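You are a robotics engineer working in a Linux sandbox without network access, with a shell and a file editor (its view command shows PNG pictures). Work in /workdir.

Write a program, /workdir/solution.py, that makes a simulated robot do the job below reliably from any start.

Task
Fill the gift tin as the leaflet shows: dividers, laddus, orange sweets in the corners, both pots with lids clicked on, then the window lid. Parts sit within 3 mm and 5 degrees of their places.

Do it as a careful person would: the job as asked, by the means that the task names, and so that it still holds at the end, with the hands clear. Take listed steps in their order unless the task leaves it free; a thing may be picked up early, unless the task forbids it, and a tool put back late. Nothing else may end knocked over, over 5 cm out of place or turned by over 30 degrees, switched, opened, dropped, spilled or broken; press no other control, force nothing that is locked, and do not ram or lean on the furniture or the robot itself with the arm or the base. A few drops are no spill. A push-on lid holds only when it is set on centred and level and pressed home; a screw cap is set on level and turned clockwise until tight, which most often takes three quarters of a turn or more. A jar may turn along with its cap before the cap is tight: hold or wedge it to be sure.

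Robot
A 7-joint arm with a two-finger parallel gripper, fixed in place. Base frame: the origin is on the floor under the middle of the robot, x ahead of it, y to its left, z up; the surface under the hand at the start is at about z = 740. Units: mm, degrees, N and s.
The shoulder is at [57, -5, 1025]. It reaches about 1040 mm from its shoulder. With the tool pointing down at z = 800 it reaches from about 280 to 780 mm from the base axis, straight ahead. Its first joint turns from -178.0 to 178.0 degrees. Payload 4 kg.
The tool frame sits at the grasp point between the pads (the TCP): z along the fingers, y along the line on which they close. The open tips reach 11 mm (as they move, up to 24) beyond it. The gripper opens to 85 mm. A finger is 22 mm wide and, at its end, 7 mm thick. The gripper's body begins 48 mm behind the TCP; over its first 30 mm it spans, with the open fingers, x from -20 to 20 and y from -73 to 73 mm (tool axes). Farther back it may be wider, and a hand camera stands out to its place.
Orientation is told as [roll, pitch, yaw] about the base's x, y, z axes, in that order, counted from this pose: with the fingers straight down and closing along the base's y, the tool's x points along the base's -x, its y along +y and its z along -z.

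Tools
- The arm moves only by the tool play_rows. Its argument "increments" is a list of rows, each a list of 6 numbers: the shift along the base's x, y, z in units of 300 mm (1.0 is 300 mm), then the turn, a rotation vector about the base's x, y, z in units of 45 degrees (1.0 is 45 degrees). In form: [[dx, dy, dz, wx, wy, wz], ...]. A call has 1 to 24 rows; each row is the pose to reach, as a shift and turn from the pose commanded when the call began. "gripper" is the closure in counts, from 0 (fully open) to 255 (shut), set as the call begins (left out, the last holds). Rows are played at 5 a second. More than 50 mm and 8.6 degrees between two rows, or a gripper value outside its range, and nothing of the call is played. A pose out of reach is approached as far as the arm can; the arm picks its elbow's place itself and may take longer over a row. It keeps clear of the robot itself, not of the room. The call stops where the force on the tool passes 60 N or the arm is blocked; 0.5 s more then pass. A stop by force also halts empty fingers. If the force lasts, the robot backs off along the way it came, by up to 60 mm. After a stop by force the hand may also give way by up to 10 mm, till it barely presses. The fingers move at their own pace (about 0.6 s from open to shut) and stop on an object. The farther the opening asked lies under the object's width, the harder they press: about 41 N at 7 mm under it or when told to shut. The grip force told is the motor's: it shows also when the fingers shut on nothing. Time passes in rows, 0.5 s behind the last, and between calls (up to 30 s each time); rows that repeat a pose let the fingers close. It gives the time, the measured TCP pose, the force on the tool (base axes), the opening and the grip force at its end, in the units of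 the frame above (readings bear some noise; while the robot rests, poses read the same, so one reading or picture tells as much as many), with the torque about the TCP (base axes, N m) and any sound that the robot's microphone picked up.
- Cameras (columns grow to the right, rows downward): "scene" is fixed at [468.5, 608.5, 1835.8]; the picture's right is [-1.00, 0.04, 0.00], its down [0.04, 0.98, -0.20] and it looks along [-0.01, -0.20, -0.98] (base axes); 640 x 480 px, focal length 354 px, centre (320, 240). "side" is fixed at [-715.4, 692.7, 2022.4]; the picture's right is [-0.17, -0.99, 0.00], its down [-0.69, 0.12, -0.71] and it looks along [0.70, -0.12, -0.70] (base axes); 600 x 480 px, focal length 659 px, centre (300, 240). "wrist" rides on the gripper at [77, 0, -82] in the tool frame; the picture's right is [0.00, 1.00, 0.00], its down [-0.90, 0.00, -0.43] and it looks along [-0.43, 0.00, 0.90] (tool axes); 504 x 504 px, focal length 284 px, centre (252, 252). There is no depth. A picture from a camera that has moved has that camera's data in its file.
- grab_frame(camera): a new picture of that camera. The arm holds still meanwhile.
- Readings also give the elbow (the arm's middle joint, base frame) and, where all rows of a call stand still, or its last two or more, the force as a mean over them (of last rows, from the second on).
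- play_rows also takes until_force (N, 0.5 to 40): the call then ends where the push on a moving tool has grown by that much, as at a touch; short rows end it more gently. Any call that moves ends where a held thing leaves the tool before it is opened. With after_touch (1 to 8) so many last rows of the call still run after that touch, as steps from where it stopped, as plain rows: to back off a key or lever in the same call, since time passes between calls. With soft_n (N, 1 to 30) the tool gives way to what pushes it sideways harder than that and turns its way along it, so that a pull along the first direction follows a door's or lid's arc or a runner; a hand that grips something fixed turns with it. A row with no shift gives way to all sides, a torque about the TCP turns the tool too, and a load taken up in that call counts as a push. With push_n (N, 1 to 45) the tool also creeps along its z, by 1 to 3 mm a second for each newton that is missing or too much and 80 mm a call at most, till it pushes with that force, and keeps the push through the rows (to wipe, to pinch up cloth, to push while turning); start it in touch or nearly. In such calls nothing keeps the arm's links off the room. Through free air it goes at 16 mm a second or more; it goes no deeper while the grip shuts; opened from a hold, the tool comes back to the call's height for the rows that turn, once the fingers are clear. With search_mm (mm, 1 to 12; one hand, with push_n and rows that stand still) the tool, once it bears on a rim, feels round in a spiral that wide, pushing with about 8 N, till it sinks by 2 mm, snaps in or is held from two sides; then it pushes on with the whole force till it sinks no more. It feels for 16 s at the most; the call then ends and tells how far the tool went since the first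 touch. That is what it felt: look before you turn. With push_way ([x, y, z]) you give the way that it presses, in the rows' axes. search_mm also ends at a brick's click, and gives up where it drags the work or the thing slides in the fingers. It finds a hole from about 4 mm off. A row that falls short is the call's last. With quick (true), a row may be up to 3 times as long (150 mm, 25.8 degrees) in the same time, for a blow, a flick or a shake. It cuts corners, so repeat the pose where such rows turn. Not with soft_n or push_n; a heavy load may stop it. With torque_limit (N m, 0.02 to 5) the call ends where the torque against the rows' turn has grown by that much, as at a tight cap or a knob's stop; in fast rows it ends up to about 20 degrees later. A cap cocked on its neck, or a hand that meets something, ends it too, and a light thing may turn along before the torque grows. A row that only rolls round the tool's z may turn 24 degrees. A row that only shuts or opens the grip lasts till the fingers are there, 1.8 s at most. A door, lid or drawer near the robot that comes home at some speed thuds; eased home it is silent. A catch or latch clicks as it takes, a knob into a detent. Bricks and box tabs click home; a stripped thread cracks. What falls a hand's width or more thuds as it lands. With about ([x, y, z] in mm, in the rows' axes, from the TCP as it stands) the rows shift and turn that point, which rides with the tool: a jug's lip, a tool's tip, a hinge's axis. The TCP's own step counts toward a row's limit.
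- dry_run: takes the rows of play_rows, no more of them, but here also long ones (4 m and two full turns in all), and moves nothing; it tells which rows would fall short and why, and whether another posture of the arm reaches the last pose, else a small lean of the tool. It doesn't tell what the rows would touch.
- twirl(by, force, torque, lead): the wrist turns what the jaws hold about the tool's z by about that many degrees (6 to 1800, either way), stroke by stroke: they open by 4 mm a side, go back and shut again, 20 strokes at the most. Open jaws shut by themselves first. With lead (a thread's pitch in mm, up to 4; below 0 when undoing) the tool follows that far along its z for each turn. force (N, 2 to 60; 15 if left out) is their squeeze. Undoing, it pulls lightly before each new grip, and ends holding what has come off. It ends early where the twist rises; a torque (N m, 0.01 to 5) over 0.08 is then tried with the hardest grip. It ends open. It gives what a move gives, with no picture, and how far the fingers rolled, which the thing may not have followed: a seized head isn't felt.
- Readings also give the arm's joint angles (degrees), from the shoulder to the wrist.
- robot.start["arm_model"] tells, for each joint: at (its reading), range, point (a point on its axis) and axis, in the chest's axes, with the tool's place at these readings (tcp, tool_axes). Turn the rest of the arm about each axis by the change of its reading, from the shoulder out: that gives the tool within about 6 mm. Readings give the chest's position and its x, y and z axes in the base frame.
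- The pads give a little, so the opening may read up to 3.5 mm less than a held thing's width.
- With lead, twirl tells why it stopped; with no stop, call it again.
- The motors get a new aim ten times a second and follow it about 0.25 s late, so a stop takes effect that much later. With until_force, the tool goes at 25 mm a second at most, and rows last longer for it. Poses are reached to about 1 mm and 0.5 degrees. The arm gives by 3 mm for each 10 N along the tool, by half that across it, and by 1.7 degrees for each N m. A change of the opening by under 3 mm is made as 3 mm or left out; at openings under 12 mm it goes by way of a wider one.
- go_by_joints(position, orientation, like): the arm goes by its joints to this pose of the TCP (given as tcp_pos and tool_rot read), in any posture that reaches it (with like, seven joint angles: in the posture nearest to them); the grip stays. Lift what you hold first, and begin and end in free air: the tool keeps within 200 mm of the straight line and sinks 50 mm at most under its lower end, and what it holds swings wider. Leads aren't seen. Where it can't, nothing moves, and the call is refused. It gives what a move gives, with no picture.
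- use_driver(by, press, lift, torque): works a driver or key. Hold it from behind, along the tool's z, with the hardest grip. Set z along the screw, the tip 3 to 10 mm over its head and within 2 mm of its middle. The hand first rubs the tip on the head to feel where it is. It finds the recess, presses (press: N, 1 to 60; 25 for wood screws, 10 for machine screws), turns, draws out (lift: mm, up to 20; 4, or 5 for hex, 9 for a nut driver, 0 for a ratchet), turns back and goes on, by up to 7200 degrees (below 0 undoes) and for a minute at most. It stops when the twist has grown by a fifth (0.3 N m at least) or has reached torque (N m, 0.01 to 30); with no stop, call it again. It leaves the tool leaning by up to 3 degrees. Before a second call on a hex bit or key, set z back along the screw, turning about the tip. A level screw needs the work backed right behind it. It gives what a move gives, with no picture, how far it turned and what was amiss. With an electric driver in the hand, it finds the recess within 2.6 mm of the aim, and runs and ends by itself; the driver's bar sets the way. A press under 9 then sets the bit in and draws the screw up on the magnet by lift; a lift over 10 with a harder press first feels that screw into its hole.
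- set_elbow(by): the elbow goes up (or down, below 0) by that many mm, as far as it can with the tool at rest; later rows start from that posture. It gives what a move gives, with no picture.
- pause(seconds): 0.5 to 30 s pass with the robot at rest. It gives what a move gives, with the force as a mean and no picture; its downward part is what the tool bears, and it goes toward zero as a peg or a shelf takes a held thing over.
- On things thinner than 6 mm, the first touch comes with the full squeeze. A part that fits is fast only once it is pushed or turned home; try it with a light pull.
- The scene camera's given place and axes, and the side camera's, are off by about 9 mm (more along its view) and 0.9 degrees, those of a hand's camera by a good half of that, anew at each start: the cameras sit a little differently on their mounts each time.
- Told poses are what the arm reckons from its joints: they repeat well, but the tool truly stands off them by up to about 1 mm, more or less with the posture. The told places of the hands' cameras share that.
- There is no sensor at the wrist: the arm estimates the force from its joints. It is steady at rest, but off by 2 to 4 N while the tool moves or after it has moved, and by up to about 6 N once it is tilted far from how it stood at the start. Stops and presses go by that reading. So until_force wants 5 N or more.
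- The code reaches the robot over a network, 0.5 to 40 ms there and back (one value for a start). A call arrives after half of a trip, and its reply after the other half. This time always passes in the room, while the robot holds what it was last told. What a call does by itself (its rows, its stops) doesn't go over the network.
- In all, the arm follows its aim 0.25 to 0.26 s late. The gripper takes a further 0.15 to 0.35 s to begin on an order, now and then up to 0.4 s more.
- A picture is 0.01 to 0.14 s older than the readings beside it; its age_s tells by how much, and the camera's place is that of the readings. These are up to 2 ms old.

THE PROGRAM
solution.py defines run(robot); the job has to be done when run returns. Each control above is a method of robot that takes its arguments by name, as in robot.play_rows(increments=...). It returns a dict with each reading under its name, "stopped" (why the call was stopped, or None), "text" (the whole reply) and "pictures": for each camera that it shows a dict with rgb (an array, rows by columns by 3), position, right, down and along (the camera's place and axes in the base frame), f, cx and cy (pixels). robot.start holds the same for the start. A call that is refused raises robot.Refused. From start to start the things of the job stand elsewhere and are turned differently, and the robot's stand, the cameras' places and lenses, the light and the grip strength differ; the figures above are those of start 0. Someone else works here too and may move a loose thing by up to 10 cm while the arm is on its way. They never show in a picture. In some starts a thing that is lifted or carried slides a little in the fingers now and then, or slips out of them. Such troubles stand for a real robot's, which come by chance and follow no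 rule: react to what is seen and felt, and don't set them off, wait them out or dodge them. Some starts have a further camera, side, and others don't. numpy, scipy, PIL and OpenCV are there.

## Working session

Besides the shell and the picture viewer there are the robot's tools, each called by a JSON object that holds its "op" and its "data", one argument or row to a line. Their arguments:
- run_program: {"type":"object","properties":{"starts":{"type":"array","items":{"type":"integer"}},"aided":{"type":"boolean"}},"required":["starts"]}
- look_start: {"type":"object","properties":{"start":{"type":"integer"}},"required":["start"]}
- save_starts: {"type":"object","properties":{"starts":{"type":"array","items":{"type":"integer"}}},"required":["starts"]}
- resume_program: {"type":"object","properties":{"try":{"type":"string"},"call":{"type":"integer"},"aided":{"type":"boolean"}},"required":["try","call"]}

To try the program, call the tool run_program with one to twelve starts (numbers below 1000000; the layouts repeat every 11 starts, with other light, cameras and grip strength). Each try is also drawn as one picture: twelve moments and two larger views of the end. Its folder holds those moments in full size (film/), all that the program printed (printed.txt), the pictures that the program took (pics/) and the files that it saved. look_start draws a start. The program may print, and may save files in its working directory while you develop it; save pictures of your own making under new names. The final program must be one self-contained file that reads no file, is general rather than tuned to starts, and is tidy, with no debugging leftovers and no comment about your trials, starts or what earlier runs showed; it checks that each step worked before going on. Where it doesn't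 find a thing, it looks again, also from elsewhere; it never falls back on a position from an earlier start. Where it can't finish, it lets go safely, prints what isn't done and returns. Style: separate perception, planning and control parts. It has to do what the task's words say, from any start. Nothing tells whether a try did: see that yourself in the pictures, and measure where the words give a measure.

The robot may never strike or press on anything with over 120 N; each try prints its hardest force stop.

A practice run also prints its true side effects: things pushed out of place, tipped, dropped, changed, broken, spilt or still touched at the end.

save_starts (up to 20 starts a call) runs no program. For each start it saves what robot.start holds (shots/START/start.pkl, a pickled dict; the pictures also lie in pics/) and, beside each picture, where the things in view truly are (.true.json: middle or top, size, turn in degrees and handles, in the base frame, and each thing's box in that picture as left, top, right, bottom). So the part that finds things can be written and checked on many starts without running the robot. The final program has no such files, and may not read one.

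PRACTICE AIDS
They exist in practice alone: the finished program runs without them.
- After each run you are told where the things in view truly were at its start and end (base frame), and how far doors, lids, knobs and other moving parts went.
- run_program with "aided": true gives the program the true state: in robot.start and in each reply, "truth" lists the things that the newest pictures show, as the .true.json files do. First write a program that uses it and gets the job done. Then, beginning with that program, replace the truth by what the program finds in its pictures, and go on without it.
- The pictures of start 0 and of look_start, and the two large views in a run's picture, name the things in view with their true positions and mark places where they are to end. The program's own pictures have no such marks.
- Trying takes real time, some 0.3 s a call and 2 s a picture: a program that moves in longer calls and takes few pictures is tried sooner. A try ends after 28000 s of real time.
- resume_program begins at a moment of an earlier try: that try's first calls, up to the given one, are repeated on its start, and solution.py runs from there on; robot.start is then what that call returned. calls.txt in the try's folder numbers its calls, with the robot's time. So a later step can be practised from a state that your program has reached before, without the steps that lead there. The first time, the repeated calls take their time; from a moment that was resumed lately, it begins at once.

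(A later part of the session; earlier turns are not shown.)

View /tmp/m1.png

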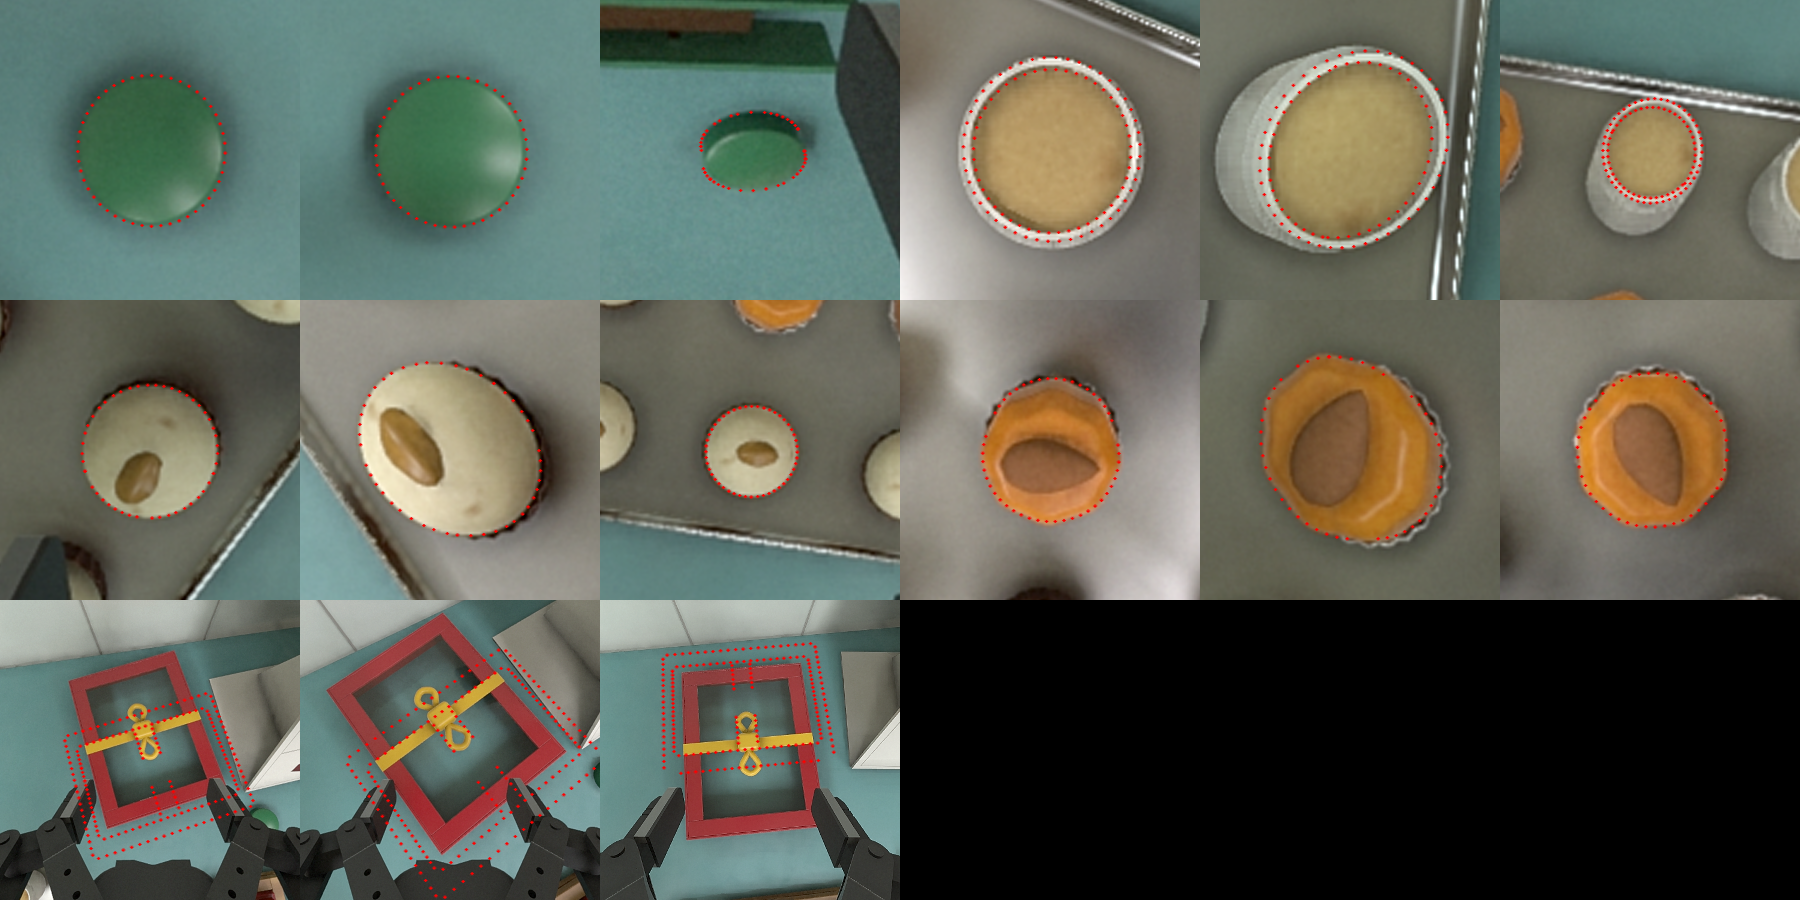

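```bash
cd /workdir; ls -la . src dev runs; cat src/00_header.py src/10_geometry.py src/20_parts.py src/21_view.py src/22_outlines.py
```

```text
.:
total 44
drwxr-xr-x  8 agent agent 4096 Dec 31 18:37 .
drwxr-xr-x 22 root  root  4096 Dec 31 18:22 ..
drwxr-xr-x  2 agent agent 4096 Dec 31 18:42 dev
drwxr-xr-x  2 agent agent 4096 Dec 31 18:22 pics
drwxr-xr-x 12 agent agent 4096 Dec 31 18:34 runs
drwxr-xr-x 22 agent agent 4096 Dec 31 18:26 shots
-rw-r--r--  1 agent agent  653 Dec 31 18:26 show.py
-rw-r--r--  1 agent agent 5940 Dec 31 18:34 solution.py
drwxr-xr-x  2 agent agent 4096 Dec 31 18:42 src
drwxr-xr-x  3 agent agent 4096 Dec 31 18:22 start0

dev:
total 52
drwxr-xr-x 2 agent agent 4096 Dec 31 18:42 .
drwxr-xr-x 8 agent agent 4096 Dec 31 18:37 ..
-rw-r--r-- 1 agent agent 2839 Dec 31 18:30 base.py
-rw-r--r-- 1 agent agent 4587 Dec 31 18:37 cal.py
-rw-r--r-- 1 agent agent 1954 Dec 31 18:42 dims.py
-rw-r--r-- 1 agent agent 1929 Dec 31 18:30 ex1.py
-rw-r--r-- 1 agent agent 3101 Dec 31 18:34 ex2.py
-rw-r--r-- 1 agent agent 1168 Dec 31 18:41 joint.pk
-rw-r--r-- 1 agent agent 2756 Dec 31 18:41 joint.py
-rw-r--r-- 1 agent agent 2061 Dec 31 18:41 lib.py
-rw-r--r-- 1 agent agent  601 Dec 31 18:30 mont.py
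-rw-r--r-- 1 agent agent  996 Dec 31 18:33 zoom.py

runs:
total 48
drwxr-xr-x 12 agent agent 4096 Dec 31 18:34 .
drwxr-xr-x  8 agent agent 4096 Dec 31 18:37 ..
drwxr-xr-x  3 agent agent 4096 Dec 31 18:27 002_start4
drwxr-xr-x  4 agent agent 4096 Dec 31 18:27 003_start4
drwxr-xr-x  4 agent agent 4096 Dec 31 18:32 004_start4
drwxr-xr-x  4 agent agent 4096 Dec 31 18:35 005_start0
drwxr-xr-x  4 agent agent 4096 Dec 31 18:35 005_start1
drwxr-xr-x  4 agent agent 4096 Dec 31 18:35 005_start2
drwxr-xr-x  4 agent agent 4096 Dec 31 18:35 005_start3
drwxr-xr-x  4 agent agent 4096 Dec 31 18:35 005_start6
drwxr-xr-x  4 agent agent 4096 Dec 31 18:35 005_start7
drwxr-xr-x  4 agent agent 4096 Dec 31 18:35 005_start8

src:
total 36
drwxr-xr-x 2 agent agent 4096 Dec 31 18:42 .
drwxr-xr-x 8 agent agent 4096 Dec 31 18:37 ..
-rw-r--r-- 1 agent agent  423 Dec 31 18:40 00_header.py
-rw-r--r-- 1 agent agent 2121 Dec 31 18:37 10_geometry.py
-rw-r--r-- 1 agent agent 1164 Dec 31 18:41 20_parts.py
-rw-r--r-- 1 agent agent 8527 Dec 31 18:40 21_view.py
-rw-r--r-- 1 agent agent 2560 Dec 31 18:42 22_outlines.py
"""Fills the gift tin as its leaflet shows, with a 7-joint arm, a parallel gripper and cameras.

Lengths are in mm, angles in degrees and forces in N; poses are 4 x 4 matrices in the base frame.
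"""

import itertools
from dataclasses import dataclass, field
from functools import cached_property, partial

import cv2
import numpy as np
from scipy.optimize import least_squares
from scipy.spatial.transform import Rotation

# ----------------------------------------------------------------------------------------------
# Geometry
# ----------------------------------------------------------------------------------------------

UP = np.array([0.0, 0.0, 1.0])
TOOL_DOWN = np.diag([-1.0, 1.0, -1.0])


def turn(axis, degrees):
    return Rotation.from_euler(axis, degrees, degrees=True).as_matrix()


def frame(position=(0, 0, 0), rotation=None):
    """A 4 x 4 pose."""
    pose = np.eye(4)
    pose[:3, 3] = position
    if rotation is not None:
        pose[:3, :3] = rotation
    return pose


def level(x, y, z, yaw=0.0):
    """The pose of a thing that stands upright."""
    return frame((x, y, z), turn("z", yaw))


def nudge(vector):
    """A pose from a shift (mm) and a rotation vector (degrees)."""
    return frame(vector[:3], Rotation.from_rotvec(vector[3:6], degrees=True).as_matrix())


def inverse(pose):
    return frame(-pose[:3, :3].T @ pose[:3, 3], pose[:3, :3].T)


def apply(pose, points):
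    return np.asarray(points, float) @ pose[:3, :3].T + pose[:3, 3]


def shifted(pose, by):
    return frame(pose[:3, 3] + by, pose[:3, :3])


def raised(pose, height):
    return shifted(pose, UP * height)


def offset(start, goal):
    """Shift and rotation vector, in base axes, that lead from one pose to another."""
    spin = Rotation.from_matrix(goal[:3, :3] @ start[:3, :3].T).as_rotvec(degrees=True)
    return np.r_[goal[:3, 3] - start[:3, 3], spin]


def wrap(angle, period=360.0):
    return (angle + period / 2) % period - period / 2


def yaw_of(pose):
    """Heading of a thing or of the tool, read from its y axis."""
    return np.degrees(np.arctan2(-pose[0, 1], pose[1, 1]))


def tilt_of(pose):
    return np.degrees(np.arccos(np.clip(pose[2, 2], -1, 1)))


def apart(a, b):
    """Horizontal distance of two poses."""
    return np.linalg.norm(a[:2, 3] - b[:2, 3])


def unit(vectors):
    vectors = np.asarray(vectors, float)
    return vectors / np.maximum(np.linalg.norm(vectors, axis=-1, keepdims=True), 1e-9)


def box_corners(xs, ys, zs):
    return np.array(list(itertools.product(xs, ys, zs)), float)


# ----------------------------------------------------------------------------------------------
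# Sizes of the gripper and of the parts
# ----------------------------------------------------------------------------------------------

OPEN_GAP = 85.2
CAMERA_MOUNT = frame((76.9, 0, -81.5), turn("y", -25.5) @ turn("z", 90))


def tip_reach(gap):
    """How far the finger tips stand beyond the TCP at this opening."""
    return -32.0 + np.sqrt(57.15 ** 2 - (gap / 2 - 5) ** 2)


def gripper_solids(gap):
    """Convex pieces, in the tool frame, that together enclose the fingers and the palm."""
    tip, solids = tip_reach(gap), [box_corners((-38, 20), (-38, 38), (-78, -49))]
    for side in (-1, 1):
        solids.append(box_corners((-11, 11), side * (gap / 2 + np.array([0, 7.0])), (tip - 38, tip)))
        knuckle = box_corners((-14, 14), side * (gap / 2 + np.array([1, 21.0])), [tip - 36])
        back = box_corners((-8, 8), side * (gap / 2 + np.array([7, 11.0])), [tip - 6])
        root = box_corners((-19, 19), side * np.array([8.0, 50 + gap / 4]), [-72])
        solids += [np.vstack([back, knuckle]), np.vstack([knuckle, root])]
    return solids


# ----------------------------------------------------------------------------------------------
# Perception: pictures and edge fitting
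# ----------------------------------------------------------------------------------------------

TABLE_COLOUR = np.array([80.0, 118.0, 114.0])

# Hue, saturation and value ranges, once the picture is balanced on the table top.
COLOURS = {
    "table": ((158, 200), (0.17, 1), (0.08, 9)),
    "green": ((100, 158), (0.36, 1), (0.06, 9)),
    "red": ((-25, 12), (0.5, 1), (0.1, 9)),
    "gold": ((33, 58), (0.56, 1), (0.15, 9)),
    "orange": ((13, 33), (0.6, 1), (0.3, 9)),
    "brown": ((5, 36), (0.2, 0.68), (0.1, 0.5)),
    "cream": ((34, 62), (0.13, 0.45), (0.45, 9)),
    "powder": ((33, 48), (0.4, 0.62), (0.4, 9)),
}


def colour_gains(rgb):
    """Channel gains that give the table top its usual colour; None if it isn't in the picture."""
    hue, sat, val = cv2.split(cv2.cvtColor(np.float32(rgb) / 255, cv2.COLOR_RGB2HSV))
    table = (hue > 140) & (hue < 200) & (sat > 0.17) & (val > 0.22)
    return TABLE_COLOUR / np.median(rgb[table], axis=0) if table.mean() > 0.02 else None


class View:
    """A colour-balanced picture and its camera. A wrist view also knows the tool and its gap."""

    def __init__(self, picture, camera, gains, tool=None, gap=None):
        self.rgb = np.float32(picture["rgb"] * gains)
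        self.focal = picture["f"]
        self.centre = np.array([picture["cx"], picture["cy"]]) - 0.5
        self.size = np.array(self.rgb.shape[1::-1])
        self.camera, self.tool, self.gap = camera, tool, gap

    def pixels(self, in_camera):
        return in_camera[..., :2] / np.maximum(in_camera[..., 2:], 5.0) * self.focal + self.centre

    def project(self, points):
        return self.pixels(apply(inverse(self.camera), points))

    def on_plane(self, pixels, height):
        """Where the rays through these pixels meet a level plane."""
        flat = (np.asarray(pixels, float) - self.centre) / self.focal
        rays = np.c_[flat, np.ones(len(flat))] @ self.camera[:3, :3].T
        run = (height - self.camera[2, 3]) / np.minimum(rays[:, 2], -0.02)
        return self.camera[:3, 3] + rays * run[:, None]

    @staticmethod
    def sample(image, pixels):
        """Interpolated values at a two-dimensional array of pixels."""
        return cv2.remap(image, np.float32(pixels), None, cv2.INTER_LINEAR)

    @cached_property
    def hsv(self):
        smooth = cv2.GaussianBlur(self.rgb, (0, 0), 0.7)
        hue, sat, val = cv2.split(cv2.cvtColor(smooth / 255, cv2.COLOR_RGB2HSV))
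        return np.where(hue > 300, hue - 360, hue), sat, val

    def mask(self, colour):
        """1 where the picture has that colour."""
        within = [(c >= low) & (c <= high) for c, (low, high) in zip(self.hsv, COLOURS[colour])]
        return np.float32(np.all(within, axis=0))

    def cover(self, solids):
        """1 where any of these convex solids, given by their corners, lies in the picture."""
        covered = np.zeros(self.rgb.shape[:2], np.uint8)
        for corners in solids:
            pixels = np.clip(self.project(corners), -5000, 5000)
            cv2.fillConvexPoly(covered, cv2.convexHull(np.int32(np.round(pixels))), 1)
        return covered

    @cached_property
    def clear(self):
        """1 where the gripper is not in the way."""
        solids = [] if self.tool is None else gripper_solids(self.gap)
        covered = self.cover([apply(self.tool, corners) for corners in solids])
        return np.float32(1 - cv2.dilate(covered, np.ones((5, 5), np.uint8)))

    def lay(self, pose, edges):
        """Pixels and outward normals of the edges of a thing with this pose in the camera."""
        at = self.pixels(apply(pose, edges[:, :3]))
        along = unit(self.pixels(apply(pose, edges[:, :3] + 0.1 * edges[:, 3:6])) - at)
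        outward = self.pixels(apply(pose, edges[:, :3] + 0.1 * edges[:, 6:9])) - at
        normals = np.c_[along[:, 1], -along[:, 0]]
        return at, normals * np.where((normals * outward).sum(1) < 0, -1, 1)[:, None]

    def shows(self, pixels, clear, margin=3):
        inside = np.all((pixels > margin) & (pixels < self.size - 1 - margin), axis=-1)
        column, row = np.moveaxis(np.clip(np.round(pixels), 0, self.size - 1).astype(int), -1, 0)
        return inside if clear is None else inside & (clear[row, column] > 0.5)

    def trace(self, at, normals, contrast, reach):
        """Finds each edge along its normal; gives the pixels and the heights of the steps."""
        steps = np.arange(-reach - 1.5, reach + 1.6, 0.5)
        across = at[:, None] + normals[:, None] * steps[None, :, None]
        along = np.c_[-normals[:, 1], normals[:, 0]][:, None]
        colour = np.mean([self.sample(self.rgb, across + along * s) for s in (-1, 0, 1)], axis=0)
        drop = (colour[:, :-4] + colour[:, 1:-3] - colour[:, 3:-1] - colour[:, 4:]) / 2
        slope = np.einsum("nkc,nc->nk", drop, contrast)
        steps = steps[3:-3]
        before, here, after = slope[:, :-2], slope[:, 1:-1], slope[:, 2:]
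        peaks = np.where((here >= before) & (here >= after), here, 0)
        best = np.argmax(peaks * np.exp(-0.5 * (steps / reach) ** 2), axis=1)
        a, b, c, height = (v[np.arange(len(at)), best] for v in (before, here, after, peaks))
        fine = 0.25 * (a - c) / np.minimum(a - 2 * b + c, -1e-6)
        return at + normals * (steps[best] + np.clip(fine, -0.5, 0.5))[:, None], height


@dataclass
class Sighting:
    """A model seen in one view: parameters give its pose in the camera, the eye its edges."""

    view: View
    outline: object
    in_camera: object
    clear: object = None

    def edges(self, x):
        """The pose, the edges that the picture can show, their pixels and their normals."""
        pose = self.in_camera(x)
        edges = self.outline(inverse(pose)[:3, 3])
        at, normals = self.view.lay(pose, edges)
        seen = self.view.shows(at, self.clear) & (apply(pose, edges[:, :3])[:, 2] > 20)
        return pose, edges[seen], at[seen], normals[seen]


@dataclass
class Fit:
    """Fitted parameters, and how many of the model's visible edge points bear them out."""

    x: np.ndarray
    hits: int
    visible: int

    @property
    def share(self):
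        return self.hits / max(self.visible, 1)


def fit_edges(sightings, x, spread, reaches=(6, 3, 2), least_step=7.0):
    """Moves the models onto the pictures' edges; spread is how far each parameter may stray."""
    x = origin = np.array(x, float)
    hits = visible = 0
    for reach in reaches:
        matches, visible = [], 0
        for sighting in sightings:
            _, edges, at, normals = sighting.edges(x)
            if len(edges):
                found, step = sighting.view.trace(at, normals, edges[:, 9:], reach)
                good = step > least_step
                matches.append((sighting, edges[good, :3], found[good], normals[good]))
                visible += len(edges)

        def misses(x):
            gaps = [((s.view.pixels(apply(s.in_camera(x), points)) - found) * normals).sum(1)
                    for s, points, found, normals in matches]
            return np.concatenate(gaps + [np.zeros(0)])

        def cost(x):
            scale = 0.2 * reach
            gaps = misses(x)
            tamed = np.sign(gaps) * scale * np.sqrt(np.log1p((gaps / scale) ** 2))
            return np.r_[tamed, 0.5 * (x - origin) / spread]

        x = least_squares(cost, x, max_nfev=20, ftol=1e-5).x
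        hits = int((np.abs(misses(x)) < 1.0).sum())
    return Fit(x, hits, visible)


def search_edges(sighting, x, spans, width=2.0, full_step=30.0):
    """The point of a parameter grid around x at which the model's edges meet most contrast."""
    pose, edges, _, normals = sighting.edges(x)
    if not len(edges):
        return np.array(x, float)
    view = sighting.view
    grid = np.array(x, float) + np.array(list(itertools.product(*spans)), float)
    poses = np.array([sighting.in_camera(point) for point in grid])
    at = view.pixels(np.einsum("gij,nj->gni", poses[:, :3, :3], edges[:, :3]) + poses[:, None, :3, 3])
    smooth = cv2.GaussianBlur(view.rgb, (0, 0), width / 2)
    drop = view.sample(smooth, at - normals * width) - view.sample(smooth, at + normals * width)
    step = np.clip(np.einsum("gnc,nc->gn", drop, edges[:, 9:]), -full_step / 2, full_step)
    return grid[np.argmax((step * view.shows(at, sighting.clear, width + 1)).sum(1))]


def span(reach, step):
    return np.arange(-reach, reach + step / 2, step)


# ----------------------------------------------------------------------------------------------
# Perception: outlines. An outline gives, for an eye in the thing's own frame, rows of
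# point (3), tangent (3), outward direction (3) and the colour contrast across the edge (3).
# ----------------------------------------------------------------------------------------------

X_AXIS, Y_AXIS = np.eye(3)[:2]
DARKER, BRIGHTER = (-0.3, -0.6, -0.6), (0.6, 0.6, 0.3)
WARMER, REDDER, YELLOWER = (0.9, -0.3, -0.5), (0.8, -0.8, 0.0), (0.2, 0.7, -0.9)
CREAMIER, GREENER, GREEN_ON_GOLD = (0.8, 0.3, -1.0), (-0.2, 1.4, -1.2), (-1.0, 0.7, 0.3)


def edge_rows(points, tangents, outward, contrast):
    return np.hstack(np.broadcast_arrays(points, tangents, outward, contrast)).astype(float)


def line(start, end, outward, contrast, count):
    points = np.linspace(start, end, count)
    return edge_rows(points, unit(points[-1] - points[0]), outward, contrast)


def circle(radius, height, count=48):
    angles = np.arange(count) * 2 * np.pi / count
    return np.c_[radius * np.cos(angles), radius * np.sin(angles), np.broadcast_to(height, count)]


def ring(radius, height, contrast):
    outward = circle(1, 0)
    return edge_rows(circle(radius, height), np.cross(UP, outward), outward, contrast)


def lathe(profile):
    """Points on a round body with this list of (radius, height)."""
    return np.vstack([circle(radius, height) for radius, height in profile])


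def silhouette(points, contrast, eye):
    """The edges of a convex body as the eye sees it."""
    sight = unit(points.mean(0) - eye)
    first = unit(np.cross(sight, Y_AXIS if abs(sight[1]) < 0.9 else X_AXIS))
    outward = circle(1, 0)[:, :2] @ np.array([first, np.cross(sight, first)])
    rays = (points - eye) / ((points - eye) @ sight)[:, None]
    farthest = points[np.argmax(outward @ rays.T, axis=1)]
    return edge_rows(farthest, np.cross(sight, outward), outward, contrast)


def rectangle(half, height, contrast, count=20, inward=False):
    """The four sides of a level rectangle."""
    sides = []
    for axis, sign in itertools.product((0, 1), (1, -1)):
        normal, along = np.eye(3)[axis] * sign, np.eye(3)[1 - axis] * (half[1 - axis] - 6)
        middle = normal * half[axis] + UP * height
        sides.append(line(middle - along, middle + along, -normal if inward else normal, contrast, count))
    return np.vstack(sides)


def facing(edges, eye):
    """How far the eye lies on the outward side of each edge."""
    return ((eye - edges[:, :3]) * edges[:, 6:9]).sum(1)
```

```bash
cd /workdir; cat dev/lib.py dev/dims.py dev/cal.py dev/base.py dev/ex2.py; cat /tmp/a.py
```

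```text
import pickle,glob,sys,os; sys.path.insert(0,"/workdir/dev")
for _f in sorted(glob.glob('/workdir/src/*.py')):
    exec(compile(open(_f).read(),_f,'exec'))
np.set_printoptions(precision=2,suppress=True,linewidth=200)
def draw(view,pts,cols=((255,0,0),(0,0,255),(255,0,255),(0,255,255),(255,255,0),(0,255,0)),s=2,crop=None,gamma=0.8,rad=16):
    im=cv2.resize(np.uint8(255*np.clip(view.rgb/255,0,1)**gamma),None,fx=s,fy=s,interpolation=cv2.INTER_CUBIC)
    for i,P in enumerate(pts):
        for p in P:
            if np.abs(p).max()<2000: cv2.circle(im,tuple(np.round(((p+.5)*s-.5)*16).astype(int)),rad,cols[i%len(cols)],-1,cv2.LINE_AA,4)
    if crop is not None:
        (x,y),w,h=crop; x=int(np.clip(x-w/2,0,view.size[0]-w)*s); y=int(np.clip(y-h/2,0,view.size[1]-h)*s); im=im[y:y+int(h*s),x:x+int(w*s)]
    return im
def sheet(ims,cols,out='/tmp/m1.png'):
    h=max(i.shape[0] for i in ims); w=max(i.shape[1] for i in ims)
    W=np.zeros((h*(-(-len(ims)//cols)),w*cols,3),np.uint8)
    for k,i in enumerate(ims): W[h*(k//cols):h*(k//cols)+i.shape[0],w*(k%cols):w*(k%cols)+i.shape[1]]=i
    cv2.imwrite(out,W[:,:,::-1])
def rawview(f,X):
    d=pickle.load(open(f,'rb')); C=np.c_[d['right'],d['down'],d['along']]
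    T=frame(d['p'],Rotation.from_matrix(C@CAMERA_MOUNT[:3,:3].T).as_matrix())
    g=colour_gains(d['rgb']); v=View(d,T@CAMERA_MOUNT@nudge(X),np.ones(3) if g is None else g,T,d['gap']); v.truth=d.get('truth'); return v
_J=pickle.load(open('/workdir/dev/joint.pk','rb')); JX={s:z[:6] for s,z in zip(_J[0],_J[4])}; JT={s:z[6:10] for s,z in zip(_J[0],_J[4])}
def jv(s,n): return rawview(f'/workdir/runs/005_start{s}/{n}.pkl',JX[s])
def tri(obs):
    A=np.zeros((3,3));b=np.zeros(3)
    for v,uv in obs:
        d=unit(v.camera[:3,:3]@np.r_[(np.array(uv)-v.centre)/v.focal,1]); M=np.eye(3)-np.outer(d,d); A+=M; b+=M@v.camera[:3,3]
    p=np.linalg.solve(A,b); return p,[float(np.linalg.norm(v.project(p)-uv).round(1)) for v,uv in obs]
JX[4]=np.array([4.09,3.57,-0.54,0.36,0.1,-0.37])
def v4(n): return rawview(f'/workdir/runs/004_start4/{n}.pkl',JX[4])
exec(open('/workdir/dev/lib.py').read())
def fitdims(model,dims,items,reaches=(8,5,3,2,2),sig=3,show=None,zfix=None):
    """items: list of (views, pose4); model(dims,eye)->(edges, valid)"""
    dims=np.array(dims,float); nd=len(dims); x=np.r_[dims,np.concatenate([p for _,p in items])]; x0=x.copy()
    for reach in reaches:
        obs=[]
        for i,(vs,_) in enumerate(items):
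            for v in vs:
                M=inverse(v.camera)@level(*x[nd+4*i:nd+4*i+4]); eye=inverse(M)[:3,3]
                E,ok=model(x[:nd],eye); at,n=v.lay(M,E); m,st=v.trace(at,n,E[:,9:],reach)
                ok=ok&v.shows(at,v.clear)&(st>8); obs.append((i,v,eye,ok,m,n))
        def res(x):
            r=[((v.project(apply(level(*x[nd+4*i:nd+4*i+4]),model(x[:nd],eye)[0][ok,:3]))-m[ok])*n[ok]).sum(1) for i,v,eye,ok,m,n in obs]
            return np.concatenate(r+[(x-x0)[:nd]/sig,((x-x0)[nd:].reshape(-1,4)/[20,20,.05,10]).ravel()])
        r=least_squares(res,x,loss='cauchy',f_scale=.2*reach,max_nfev=15); x=r.x
    print('dims',x[:nd],'med',np.median(np.abs(r.fun)).round(2),'n',len(r.fun))
    ims=[]
    for i,v,eye,ok,m,n in obs:
        P=level(*x[nd+4*i:nd+4*i+4]); E,val=model(x[:nd],eye); u=v.project(apply(P,E[:,:3]))
        if show: ims.append(draw(v,[u[val]],s=show[0],crop=(np.clip(u.mean(0),0,504),show[1],show[1])))
    return x[:nd],x[nd:].reshape(-1,4),ims
def allok(E): return E,np.ones(len(E),bool)
def blob(v,col,near,z):
    m=cv2.morphologyEx(np.uint8(v.mask(col)),cv2.MORPH_CLOSE,np.ones((7,7))); best=None
    for c in cv2.findContours(m,cv2.RETR_EXTERNAL,cv2.CHAIN_APPROX_NONE)[0]:
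        if cv2.contourArea(c)<500: continue
        (x,y),(w,h),a=cv2.minAreaRect(np.float32(v.on_plane(c[:,0],z)[:,:2]))
        if w<h: w,h,a=h,w,a+90
        d=np.hypot(x-near[0],y-near[1])
        if best is None or d<best[0]: best=(d,x,y,w,h,a)
    return best[1:]
def meta(s): return pickle.load(open(f'/workdir/runs/005_start{s}/meta.pk','rb'))
import itertools, pickle, glob, sys
import numpy as np, cv2
from scipy.spatial.transform import Rotation
from scipy.optimize import least_squares
from scipy import ndimage
np.set_printoptions(precision=2,suppress=True,linewidth=200)
exec(open('/workdir/src/10_geometry.py').read())
MOUNT=frame((76.9,0,-81.5),np.array([[0,-.9026,-.4305],[1,0,0],[0,-.4305,.9026]]))
MOUNT[:3,:3]=Rotation.from_matrix(MOUNT[:3,:3]).as_matrix()
F=283.8
def proj(M,P,k=(0,0,0,0)):
    c=apply(M,P); u=c[:,:2]/c[:,2:]
    return u*(1+k[0]/100+k[1]/100*(u**2).sum(1,keepdims=True))*F+251.5+np.array(k[2:4])
def seg(a,b,out,w,n):
    t=np.linspace(0,1,n)[:,None]; a=np.array(a,float); b=np.array(b,float)
    return np.c_[a+(b-a)*t,np.tile(unit(b-a),(n,1)),np.tile(out,(n,1)),np.tile(w,(n,1))]
DARK=(-.3,-.6,-.6)
def grip(g):
    y0,xa,zb,zc,yd,ze,xb,zbb,yb,zv,yv=g
    E=[]
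    for s in (1,-1):
        E+=[seg((xa,s*y0,-23),(xa,s*y0,5),(-1,0,0),DARK,14),seg((-6,s*y0,zb),(7,s*y0,zb),(0,0,1),DARK,8),
            seg((11,s*(y0+2.5),zc),(11,s*(y0+5.5),zc),(0,0,1),DARK,5),seg((11,s*yd,4),(11,s*yd,8.5),(0,s,0),DARK,3),
            seg((-11,s*(y0+1.2),ze),(-11,s*(y0+3),ze),(0,0,-1),DARK,3),
            seg((xb,s*9.5,zbb),(xb,s*14.5,zbb),(0,0,1),DARK,6),seg((xb,s*1.5,zv+1.5*yv),(xb,s*7,zv+7*yv),(0,0,1),DARK,6),
            seg((xb,s*yb,zbb-1),(xb,s*yb,zbb-2.5),(0,s,0),DARK,3)]
    return np.vstack(E),np.concatenate([[i%8]*len(e) for i,e in enumerate(E)])
def tin(d):
    a,b,t,h,A,B,hw=d; E=[];G=[]
    for k,(ax,s) in enumerate(itertools.product((0,1),(1,-1))):
        o=np.zeros(3);o[ax]=s; l=np.zeros(3); l[1-ax]=1
        for g,(r,L,z,out,w) in enumerate([((a,b)[ax],(b,a)[ax],h,-o,(.6,.6,.3)),((a,b)[ax]+t,(b,a)[ax],h,o,(.2,.7,-.9)),((A,B)[ax],(B,A)[ax],hw,o,(.9,-.3,-.5))]):
            E.append(seg(o*r-l*(L-6)+UP*z,o*r+l*(L-6)+UP*z,out,w,24)); G+=[g]*24
    return np.vstack(E),np.array(G)
def trace(img,M,E,reach,k=(0,0,0,0)):
    u=proj(M,E[:,:3],k); t=unit(proj(M,E[:,:3]+E[:,3:6]*.1,k)-u); n=np.c_[t[:,1],-t[:,0]]
    n*=np.sign(((proj(M,E[:,:3]+E[:,6:9]*.1,k)-u)*n).sum(1))[:,None]
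    o=np.arange(-reach-1.5,reach+1.51,.5); pr=0
    for a in (-1.5,-.5,.5,1.5):
        q=(u+t*a)[:,None]+n[:,None]*o[None,:,None]
        pr=pr+cv2.remap(img,q[...,0].astype('f4'),q[...,1].astype('f4'),cv2.INTER_LINEAR)/4
    f=(pr*E[:,None,9:12]).sum(2); g=f[:,:-4]+f[:,1:-3]-f[:,3:-1]-f[:,4:]; g/=2; oo=o[2:-2]
    i=np.argmax(g[:,1:-1]*np.exp(-.5*(oo[1:-1]/reach)**2),1)+1; r=np.arange(len(u))
    for _ in range(2): i=np.clip(i+np.argmax(np.c_[g[r,i-1],g[r,i],g[r,i+1]],1)-1,1,len(oo)-2)
    a,b,c=g[r,i-1],g[r,i],g[r,i+1]; d=oo[i]+.5*np.clip(.5*(a-c)/np.minimum(a-2*b+c,-1e-6),-1,1)
    ok=(b>10)&(b>=a)&(b>=c)&(u.min(1)>reach+3)&(u.max(1)<500-reach)&(apply(M,E[:,:3])[:,2]>20)
    return u+n*d[:,None],n,ok,b
def coarse(img,E):
    g=cv2.GaussianBlur(img[...,1],(0,0),2); g=np.clip((g-40)/35,0,1); best=(-1,)
    for v in itertools.product(np.arange(-16,17,1.),np.arange(-16,17,1.),np.arange(-15,16,3.)):
        M=inverse(MOUNT@frame(v)); a=proj(M,E[:,:3]+E[:,6:9]*2); b=proj(M,E[:,:3]-E[:,6:9]*2)
        ok=(b.max(1)<503)&(a.max(1)<503)&(a.min(1)>0)&(b.min(1)>0); a=a[ok].astype(int); b=b[ok].astype(int)
        s=(g[a[:,1],a[:,0]]-g[b[:,1],b[:,0]]).sum()
        if s>best[0]: best=(s,v)
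    return np.r_[best[1],0,0,0]
def load(f):
    d=pickle.load(open(f,'rb')); d['img']=np.float32(d['rgb'])
    C=np.c_[d['right'],d['down'],d['along']]
    d['T']=frame(d['p'],Rotation.from_matrix(C@MOUNT[:3,:3].T).as_matrix()); return d
def draw(img,pts,cols,s=2):
    im=cv2.resize(np.uint8(np.clip(img,0,255)),None,fx=s,fy=s,interpolation=cv2.INTER_CUBIC)
    for P,c in zip(pts,cols):
        for p in P:
            if np.abs(p).max()<2000: cv2.circle(im,tuple(np.round(((p+.5)*s-.5)*16).astype(int)),20,c,-1,cv2.LINE_AA,4)
    return im[:,:,::-1]
G0=np.array([42.6,-11,11,10.5,49.6,-26.5,30,-52,16,-55,.35])
if __name__=='__main__':
    out=[];X={}
    for s in [0,1,2,3,6,7,8]:
        d=load(f'runs/005_start{s}/t4.pkl'); E,g=grip(G0); E=E[g<5]
        x=coarse(d['img'],E)
        for reach in (6,3,2):
            m,n,ok,b=trace(d['img'],inverse(MOUNT@nudge(x)),E,reach)
            r=least_squares(lambda x:np.r_[((proj(inverse(MOUNT@nudge(x)),E[:,:3])-m)*n).sum(1)[ok],x[3:]/.5],x,loss='soft_l1',f_scale=.5); x=r.x
        print(s,x,ok.sum(),r.fun.std()); X[s]=x
        out.append(draw(d['img'],[proj(inverse(MOUNT@nudge(x)),grip(G0)[0][:,:3])],[(255,0,0)])[560:,60:960])
    pickle.dump(X,open('/tmp/X.pk','wb'))
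    cv2.imwrite('/tmp/m1.png',np.vstack([np.hstack(out[:2]),np.hstack(out[2:4])]))
import numpy as np, cv2, pickle
from scipy.spatial.transform import Rotation as Rot
np.set_printoptions(precision=2,suppress=True,linewidth=200)
R0=np.diag([-1.,1.,-1.])
def rot_of(rpy): return Rot.from_euler('xyz',rpy,degrees=True).as_matrix()@R0
def Rz(a): return Rot.from_euler('z',a,degrees=True).as_matrix()
def wrap(a): return (a+180)%360-180
def radial(p): return np.degrees(np.arctan2(p[1],p[0]-60))
def yaw_of(R): return np.degrees(np.arctan2(-R[0,1],R[1,1]))
class Arm:
    def __init__(s,robot):
        s.r=robot; s.take(robot.start)
    def take(s,o):
        s.last=o; s.p=np.array(o['tcp_pos'],float); s.R=rot_of(o['tool_rot']); s.q=np.array(o['joint angles']); return o
    def line(s,p,R=None,step=45,rstep=8,**kw):
        p=np.array(p,float); R=s.R if R is None else R
        while True:
            d=p-s.p; w=Rot.from_matrix(R@s.R.T).as_rotvec(degrees=True)
            n=max(1,int(np.ceil(max(np.linalg.norm(d)/step,np.linalg.norm(w)/rstep))))
            m=min(n,24)
            rows=[list(d*(i+1)/n/300)+list(w*(i+1)/n/45) for i in range(m)]
            s.take(s.r.play_rows(increments=[[float(x) for x in r] for r in rows],**kw))
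            if s.last['stopped']:
                print('STOP',s.last['stopped']); return s.last
            if m==n: return s.last
    def go(s,p,R=None,**kw):
        p=np.array(p,float); R=s.R if R is None else R
        side=lambda y,pp:(y-radial(pp))%360
        y0=yaw_of(s.R); a0=side(y0,s.p); a1=side(yaw_of(R),p)
        if s.q[6]>90 and a0<90: a0+=360
        if s.q[6]<-90 and a0>270: a0-=360
        turn=a1-a0+wrap(radial(p)-radial(s.p))
        if abs(turn)>150:
            n=int(abs(turn)/120)+1; p0=s.p.copy(); Ra=s.R.copy()
            for i in range(1,n): s.line(p0+(p-p0)*i/n,tool_R(y0+turn*i/n))
        return s.line(p,R,**kw)
    def err(s,p,R): return np.r_[s.p-p,Rot.from_matrix(s.R@R.T).as_rotvec(degrees=True)]
    def shot(s,name,cam='wrist',settle=True):
        if settle: s.take(s.r.pause(seconds=0.5))
        o=s.r.grab_frame(camera=cam)
        d=dict(o['pictures'][cam]); d.update(p=s.p,R=s.R,q=s.q,gap=s.last['finger_gap'],truth=o.get('truth'))
        pickle.dump(d,open(f'{name}.pkl','wb'))
        return d
def ray(pic,uv):
    d=pic['right']*(uv[0]-pic['cx'])/pic['f']+pic['down']*(uv[1]-pic['cy'])/pic['f']+pic['along']
    return d
def hit(pic,uv,z):
    d=ray(pic,uv); return pic['position']+d*(z-pic['position'][2])/d[2]
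CAM_P=np.array([77.,0,-81.3]); CAM_A=np.array([-0.4305,0,0.9025])
def tool_R(yaw,lean=0,roll=0):
    return Rz(yaw)@Rot.from_euler('y',-lean,degrees=True).as_matrix()@Rot.from_euler('x',roll,degrees=True).as_matrix()@R0
def view_pose(target,dist,yaw,lean=0,back=0):
    R=tool_R(yaw,lean)
    ax=Rot.from_euler('y',back,degrees=True).as_matrix()@CAM_A
    cam=np.array(target,float)-R@ax*dist
    return cam-R@CAM_P,R
SH=np.array([60,0,1025.])
def reach(p,R): return np.linalg.norm(p-R[:,2]*309.4-SH)
def blobs(pic):
    im=cv2.GaussianBlur(np.float32(pic['rgb']),(0,0),0.7)
    h=cv2.cvtColor(im/255,cv2.COLOR_RGB2HSV)
    m=(h[...,0]>145)&(h[...,0]<200)&(h[...,1]>0.2)&(h[...,2]>0.2)
    im=im*np.float32(np.array([80,118,114])/np.median(im[m],0))
    H,S,V=cv2.split(cv2.cvtColor(im/255,cv2.COLOR_RGB2HSV))
    def comps(m,z,close=1):
        m=cv2.morphologyEx(m.astype(np.uint8),cv2.MORPH_CLOSE,np.ones((close,close),np.uint8))
        out=[]
        for c in cv2.findContours(m,cv2.RETR_EXTERNAL,cv2.CHAIN_APPROX_NONE)[0]:
            if len(c)<12: continue
            P=np.float32([hit(pic,u,z)[:2] for u in c[:,0]])
            (x,y),(w,h),a=cv2.minAreaRect(P)
            if w<h: w,h,a=h,w,a+90
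            out.append((np.array([x,y,z]),w,h,a))
        return out
    best=lambda L,w,h:min(L,key=lambda c:abs(c[1]-w)+abs(c[2]-h))
    tin=best(comps((H>33)&(H<56)&(S>.58),765,3),208,157)
    lid=best(comps((((H>335)|(H<12))&(S>.5))|((H>33)&(H<56)&(S>.58)),775,5),215,165)
    nt=comps(~((H>158)&(H<200)&(S>.18))&cv2.dilate(np.uint8((H>12)&(H<33)&(S>.55)),np.ones((1,1))).astype(bool),770)
    caps=[c for c in comps((H>95)&(H<158)&(S>.38),748,5) if 30<c[2] and c[1]<55]
    return tin,lid,caps
def run(robot):
    a=Arm(robot)
    def look(name,t,d,rel,lean,back=15,yaw=None):
        t=np.array(t,float)
        yaw=radial(t)+rel if yaw is None else yaw
        for k in range(30):
            p,R=view_pose(t,d,yaw,lean,back)
            if reach(p,R)<715: break
            lean+=3*np.sign(np.cos(np.radians(yaw-radial(t))))
        if p[2]<800: print('low',name,p); return
        if np.linalg.norm(p-a.p)>120:
            a.line(a.p+[0,0,max(0,870-a.p[2])]-np.r_[a.p[:2]*0.05,0])
        a.go(p,R); a.shot(name)
        if np.abs(a.err(p,R)).max()>2: print(name,p.round(),a.err(p,R),a.q,lean)
    tr=robot.start['truth']
    rack=np.mean([t['centre'] for t in tr[:5]],0); ryaw=tr[0]['yaw']
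    tray=np.mean([t['centre'] for t in tr[5:15]],0)
    r=np.radians(radial(tray)+25)
    a.go([60+380*np.cos(r),380*np.sin(r),1080],tool_R(radial(tray)+25+180))
    pic=a.shot('scene','scene'); a.shot('w0')
    tin,lid,caps=blobs(pic); print(tin,lid,caps)
    T=tin[0]; ty=radial(T)-90+(tin[3]-radial(T)+90+90)%180-90
    pickle.dump(dict(tin=T,ty=ty,lid=lid,caps=caps),open('meta.pk','wb'))
    look('tray0',tray,270,180,-20)
    look('tray1',tr[15]['centre'],170,180,-15)
    look('tray2',tr[7]['centre'],165,120,-5)
    look('tray3',tr[11]['centre'],165,240,-5)
    k=0
    for y in [0,-45,-90,-135,-180]:
        for lean,d in [(-12,200),(8,220)]:
            look(f't{k}',T,d,0,lean,yaw=ty+y); k+=1
    look('rack0',rack,200,0,-15,yaw=ryaw+180)
    look('rack1',rack,170,0,0,yaw=ryaw+180)
    look('rack2',rack,200,0,-5,yaw=ryaw+250)
    for i,c in enumerate(caps):
        look(f'cap{i}a',c[0],185,180,-15); look(f'cap{i}b',c[0],175,140,0,5)
    a.go(T+[0,0,180],tool_R(radial(T)+180))
    look('lid0',lid[0],230,180,-35,5)
    look('lid1',lid[0],180,160,-35,10)
    a.go(T+[0,0,180],tool_R(radial(T)+180))
exec(open('/workdir/dev/dims.py').read())
IM=[]
items=[]
for s,k in [(1,0),(1,1),(2,0),(3,0),(3,1),(6,0),(8,0),(8,1)]:
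    vs=[jv(s,f'cap{k}{a}') for a in 'ab' if os.path.exists(f'runs/005_start{s}/cap{k}{a}.pkl')]
    b=blob(vs[0],'green',meta(s)['caps'][k][0],746); items.append((vs,[b[0],b[1],JT[s][2],0]))
items.append(([v4('cap0'),v4('cap1'),v4('rack1')],[*blob(v4('cap0'),'green',(731,304),746)[:2],740,0]))
items.append(([v4('rack2')],[*blob(v4('rack2'),'green',(573,234),746)[:2],740,0]))
d,P,ims=fitdims(lambda d,e:allok(silhouette(lathe([(d[0],0),(d[0],d[1])]),GREENER,e)),[20.5,10],items,show=(2.4,125)); IM+=ims[:2]+ims[-2:-1]
def near(s,i,names=('tray0','tray1','tray2','tray3')):
    vs=[jv(s,n) for n in names if os.path.exists(f'runs/005_start{s}/{n}.pkl')]; t=vs[0].truth[i]; c=np.array(t['centre'])
    vs=[v for v in vs if v.shows(v.project(c),v.clear,40) and unit(v.camera[:3,3]-c)[2]>.85]
    return vs,[c[0],c[1],744+JT[s][2]-740,t['yaw']]
def pot(d,e):
    a=ring(d[0],32,CREAMIER); far=facing(a,e)<0; a[far,:3]=ring(d[1],d[2],CREAMIER)[far,:3]
    return allok(np.vstack([a,ring(d[3],32,BRIGHTER)]))
items=[near(s,15) for s in (0,1,2,3,6,7,8)]
d,P,ims=fitdims(pot,[16.5,16.5,29,18],items,(5,3,2,2),show=(2.4,125)); IM+=ims[1:4]; print((P-[p for _,p in items])[:,:2].T)
def ball(d): return lathe([(d[0]*np.cos(a),d[1]+d[0]*np.sin(a)) for a in np.radians(np.arange(-40,41,5))])
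items=[near(s,i) for s in (1,3,8) for i in (6,7,10)]
d,P,ims=fitdims(lambda d,e:allok(silhouette(ball(d),CREAMIER,e)),[17,18],items,show=(2.4,125)); IM+=ims[1:4]; print((P-[p for _,p in items])[:,:2].T)
items=[near(s,i) for s in (1,3,8) for i in (11,12,14)]
d,P,ims=fitdims(lambda d,e:allok(silhouette(lathe([(d[0],d[1]),(d[0],d[2]),(d[3],33)]),WARMER,e)),[17,14,28,13],items,show=(2.4,125)); IM+=ims[1:4]; print((P-[p for _,p in items])[:,:2].T)
def lid(d,e):
    top=rectangle(d[:2],d[2],REDDER); out=facing(top,e)>0; top[out,2]=0
    return allok(np.vstack([top,rectangle(d[3:5],d[2],REDDER,inward=True)]+[line((s*d[5],t*20,d[2]+d[6]),(s*d[5],t*55,d[2]+d[6]),(s,0,0),YELLOWER,6) for s in (1,-1) for t in (1,-1)]))
items=[]
for vs,n in [([jv(1,'lid0'),jv(1,'lid1')],(952,-128)),([jv(3,'lid0'),jv(3,'lid1')],(945,-99)),([v4('lid0'),v4('lid1'),v4('lid2')],(496,797))]:
    b=blob(vs[0],'red',n,778); print(b); items.append((vs,[b[0],b[1],740,b[4]]))
d,P,ims=fitdims(lid,[109,83.5,38,87,61.5,6,.5],items,(12,8,5,3,2,2),show=(0.6,500)); IM+=ims[:3]; print(P)
L=inverse(level(*P[2]))
print(apply(L,tri([(v4('lid1'),(244,209)),(v4('lid2'),(295,269.5))])[0]),apply(L,v4('lid2').on_plane([(284,251),(308,252),(308,288),(283,288)],795)))
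print(apply(L,tri([(v4('lid1'),(306,195)),(v4('lid2'),(236,267))])[0]),apply(L,tri([(v4('lid1'),(180,243)),(v4('lid2'),(336,272))])[0]))
sheet(IM,6)
```

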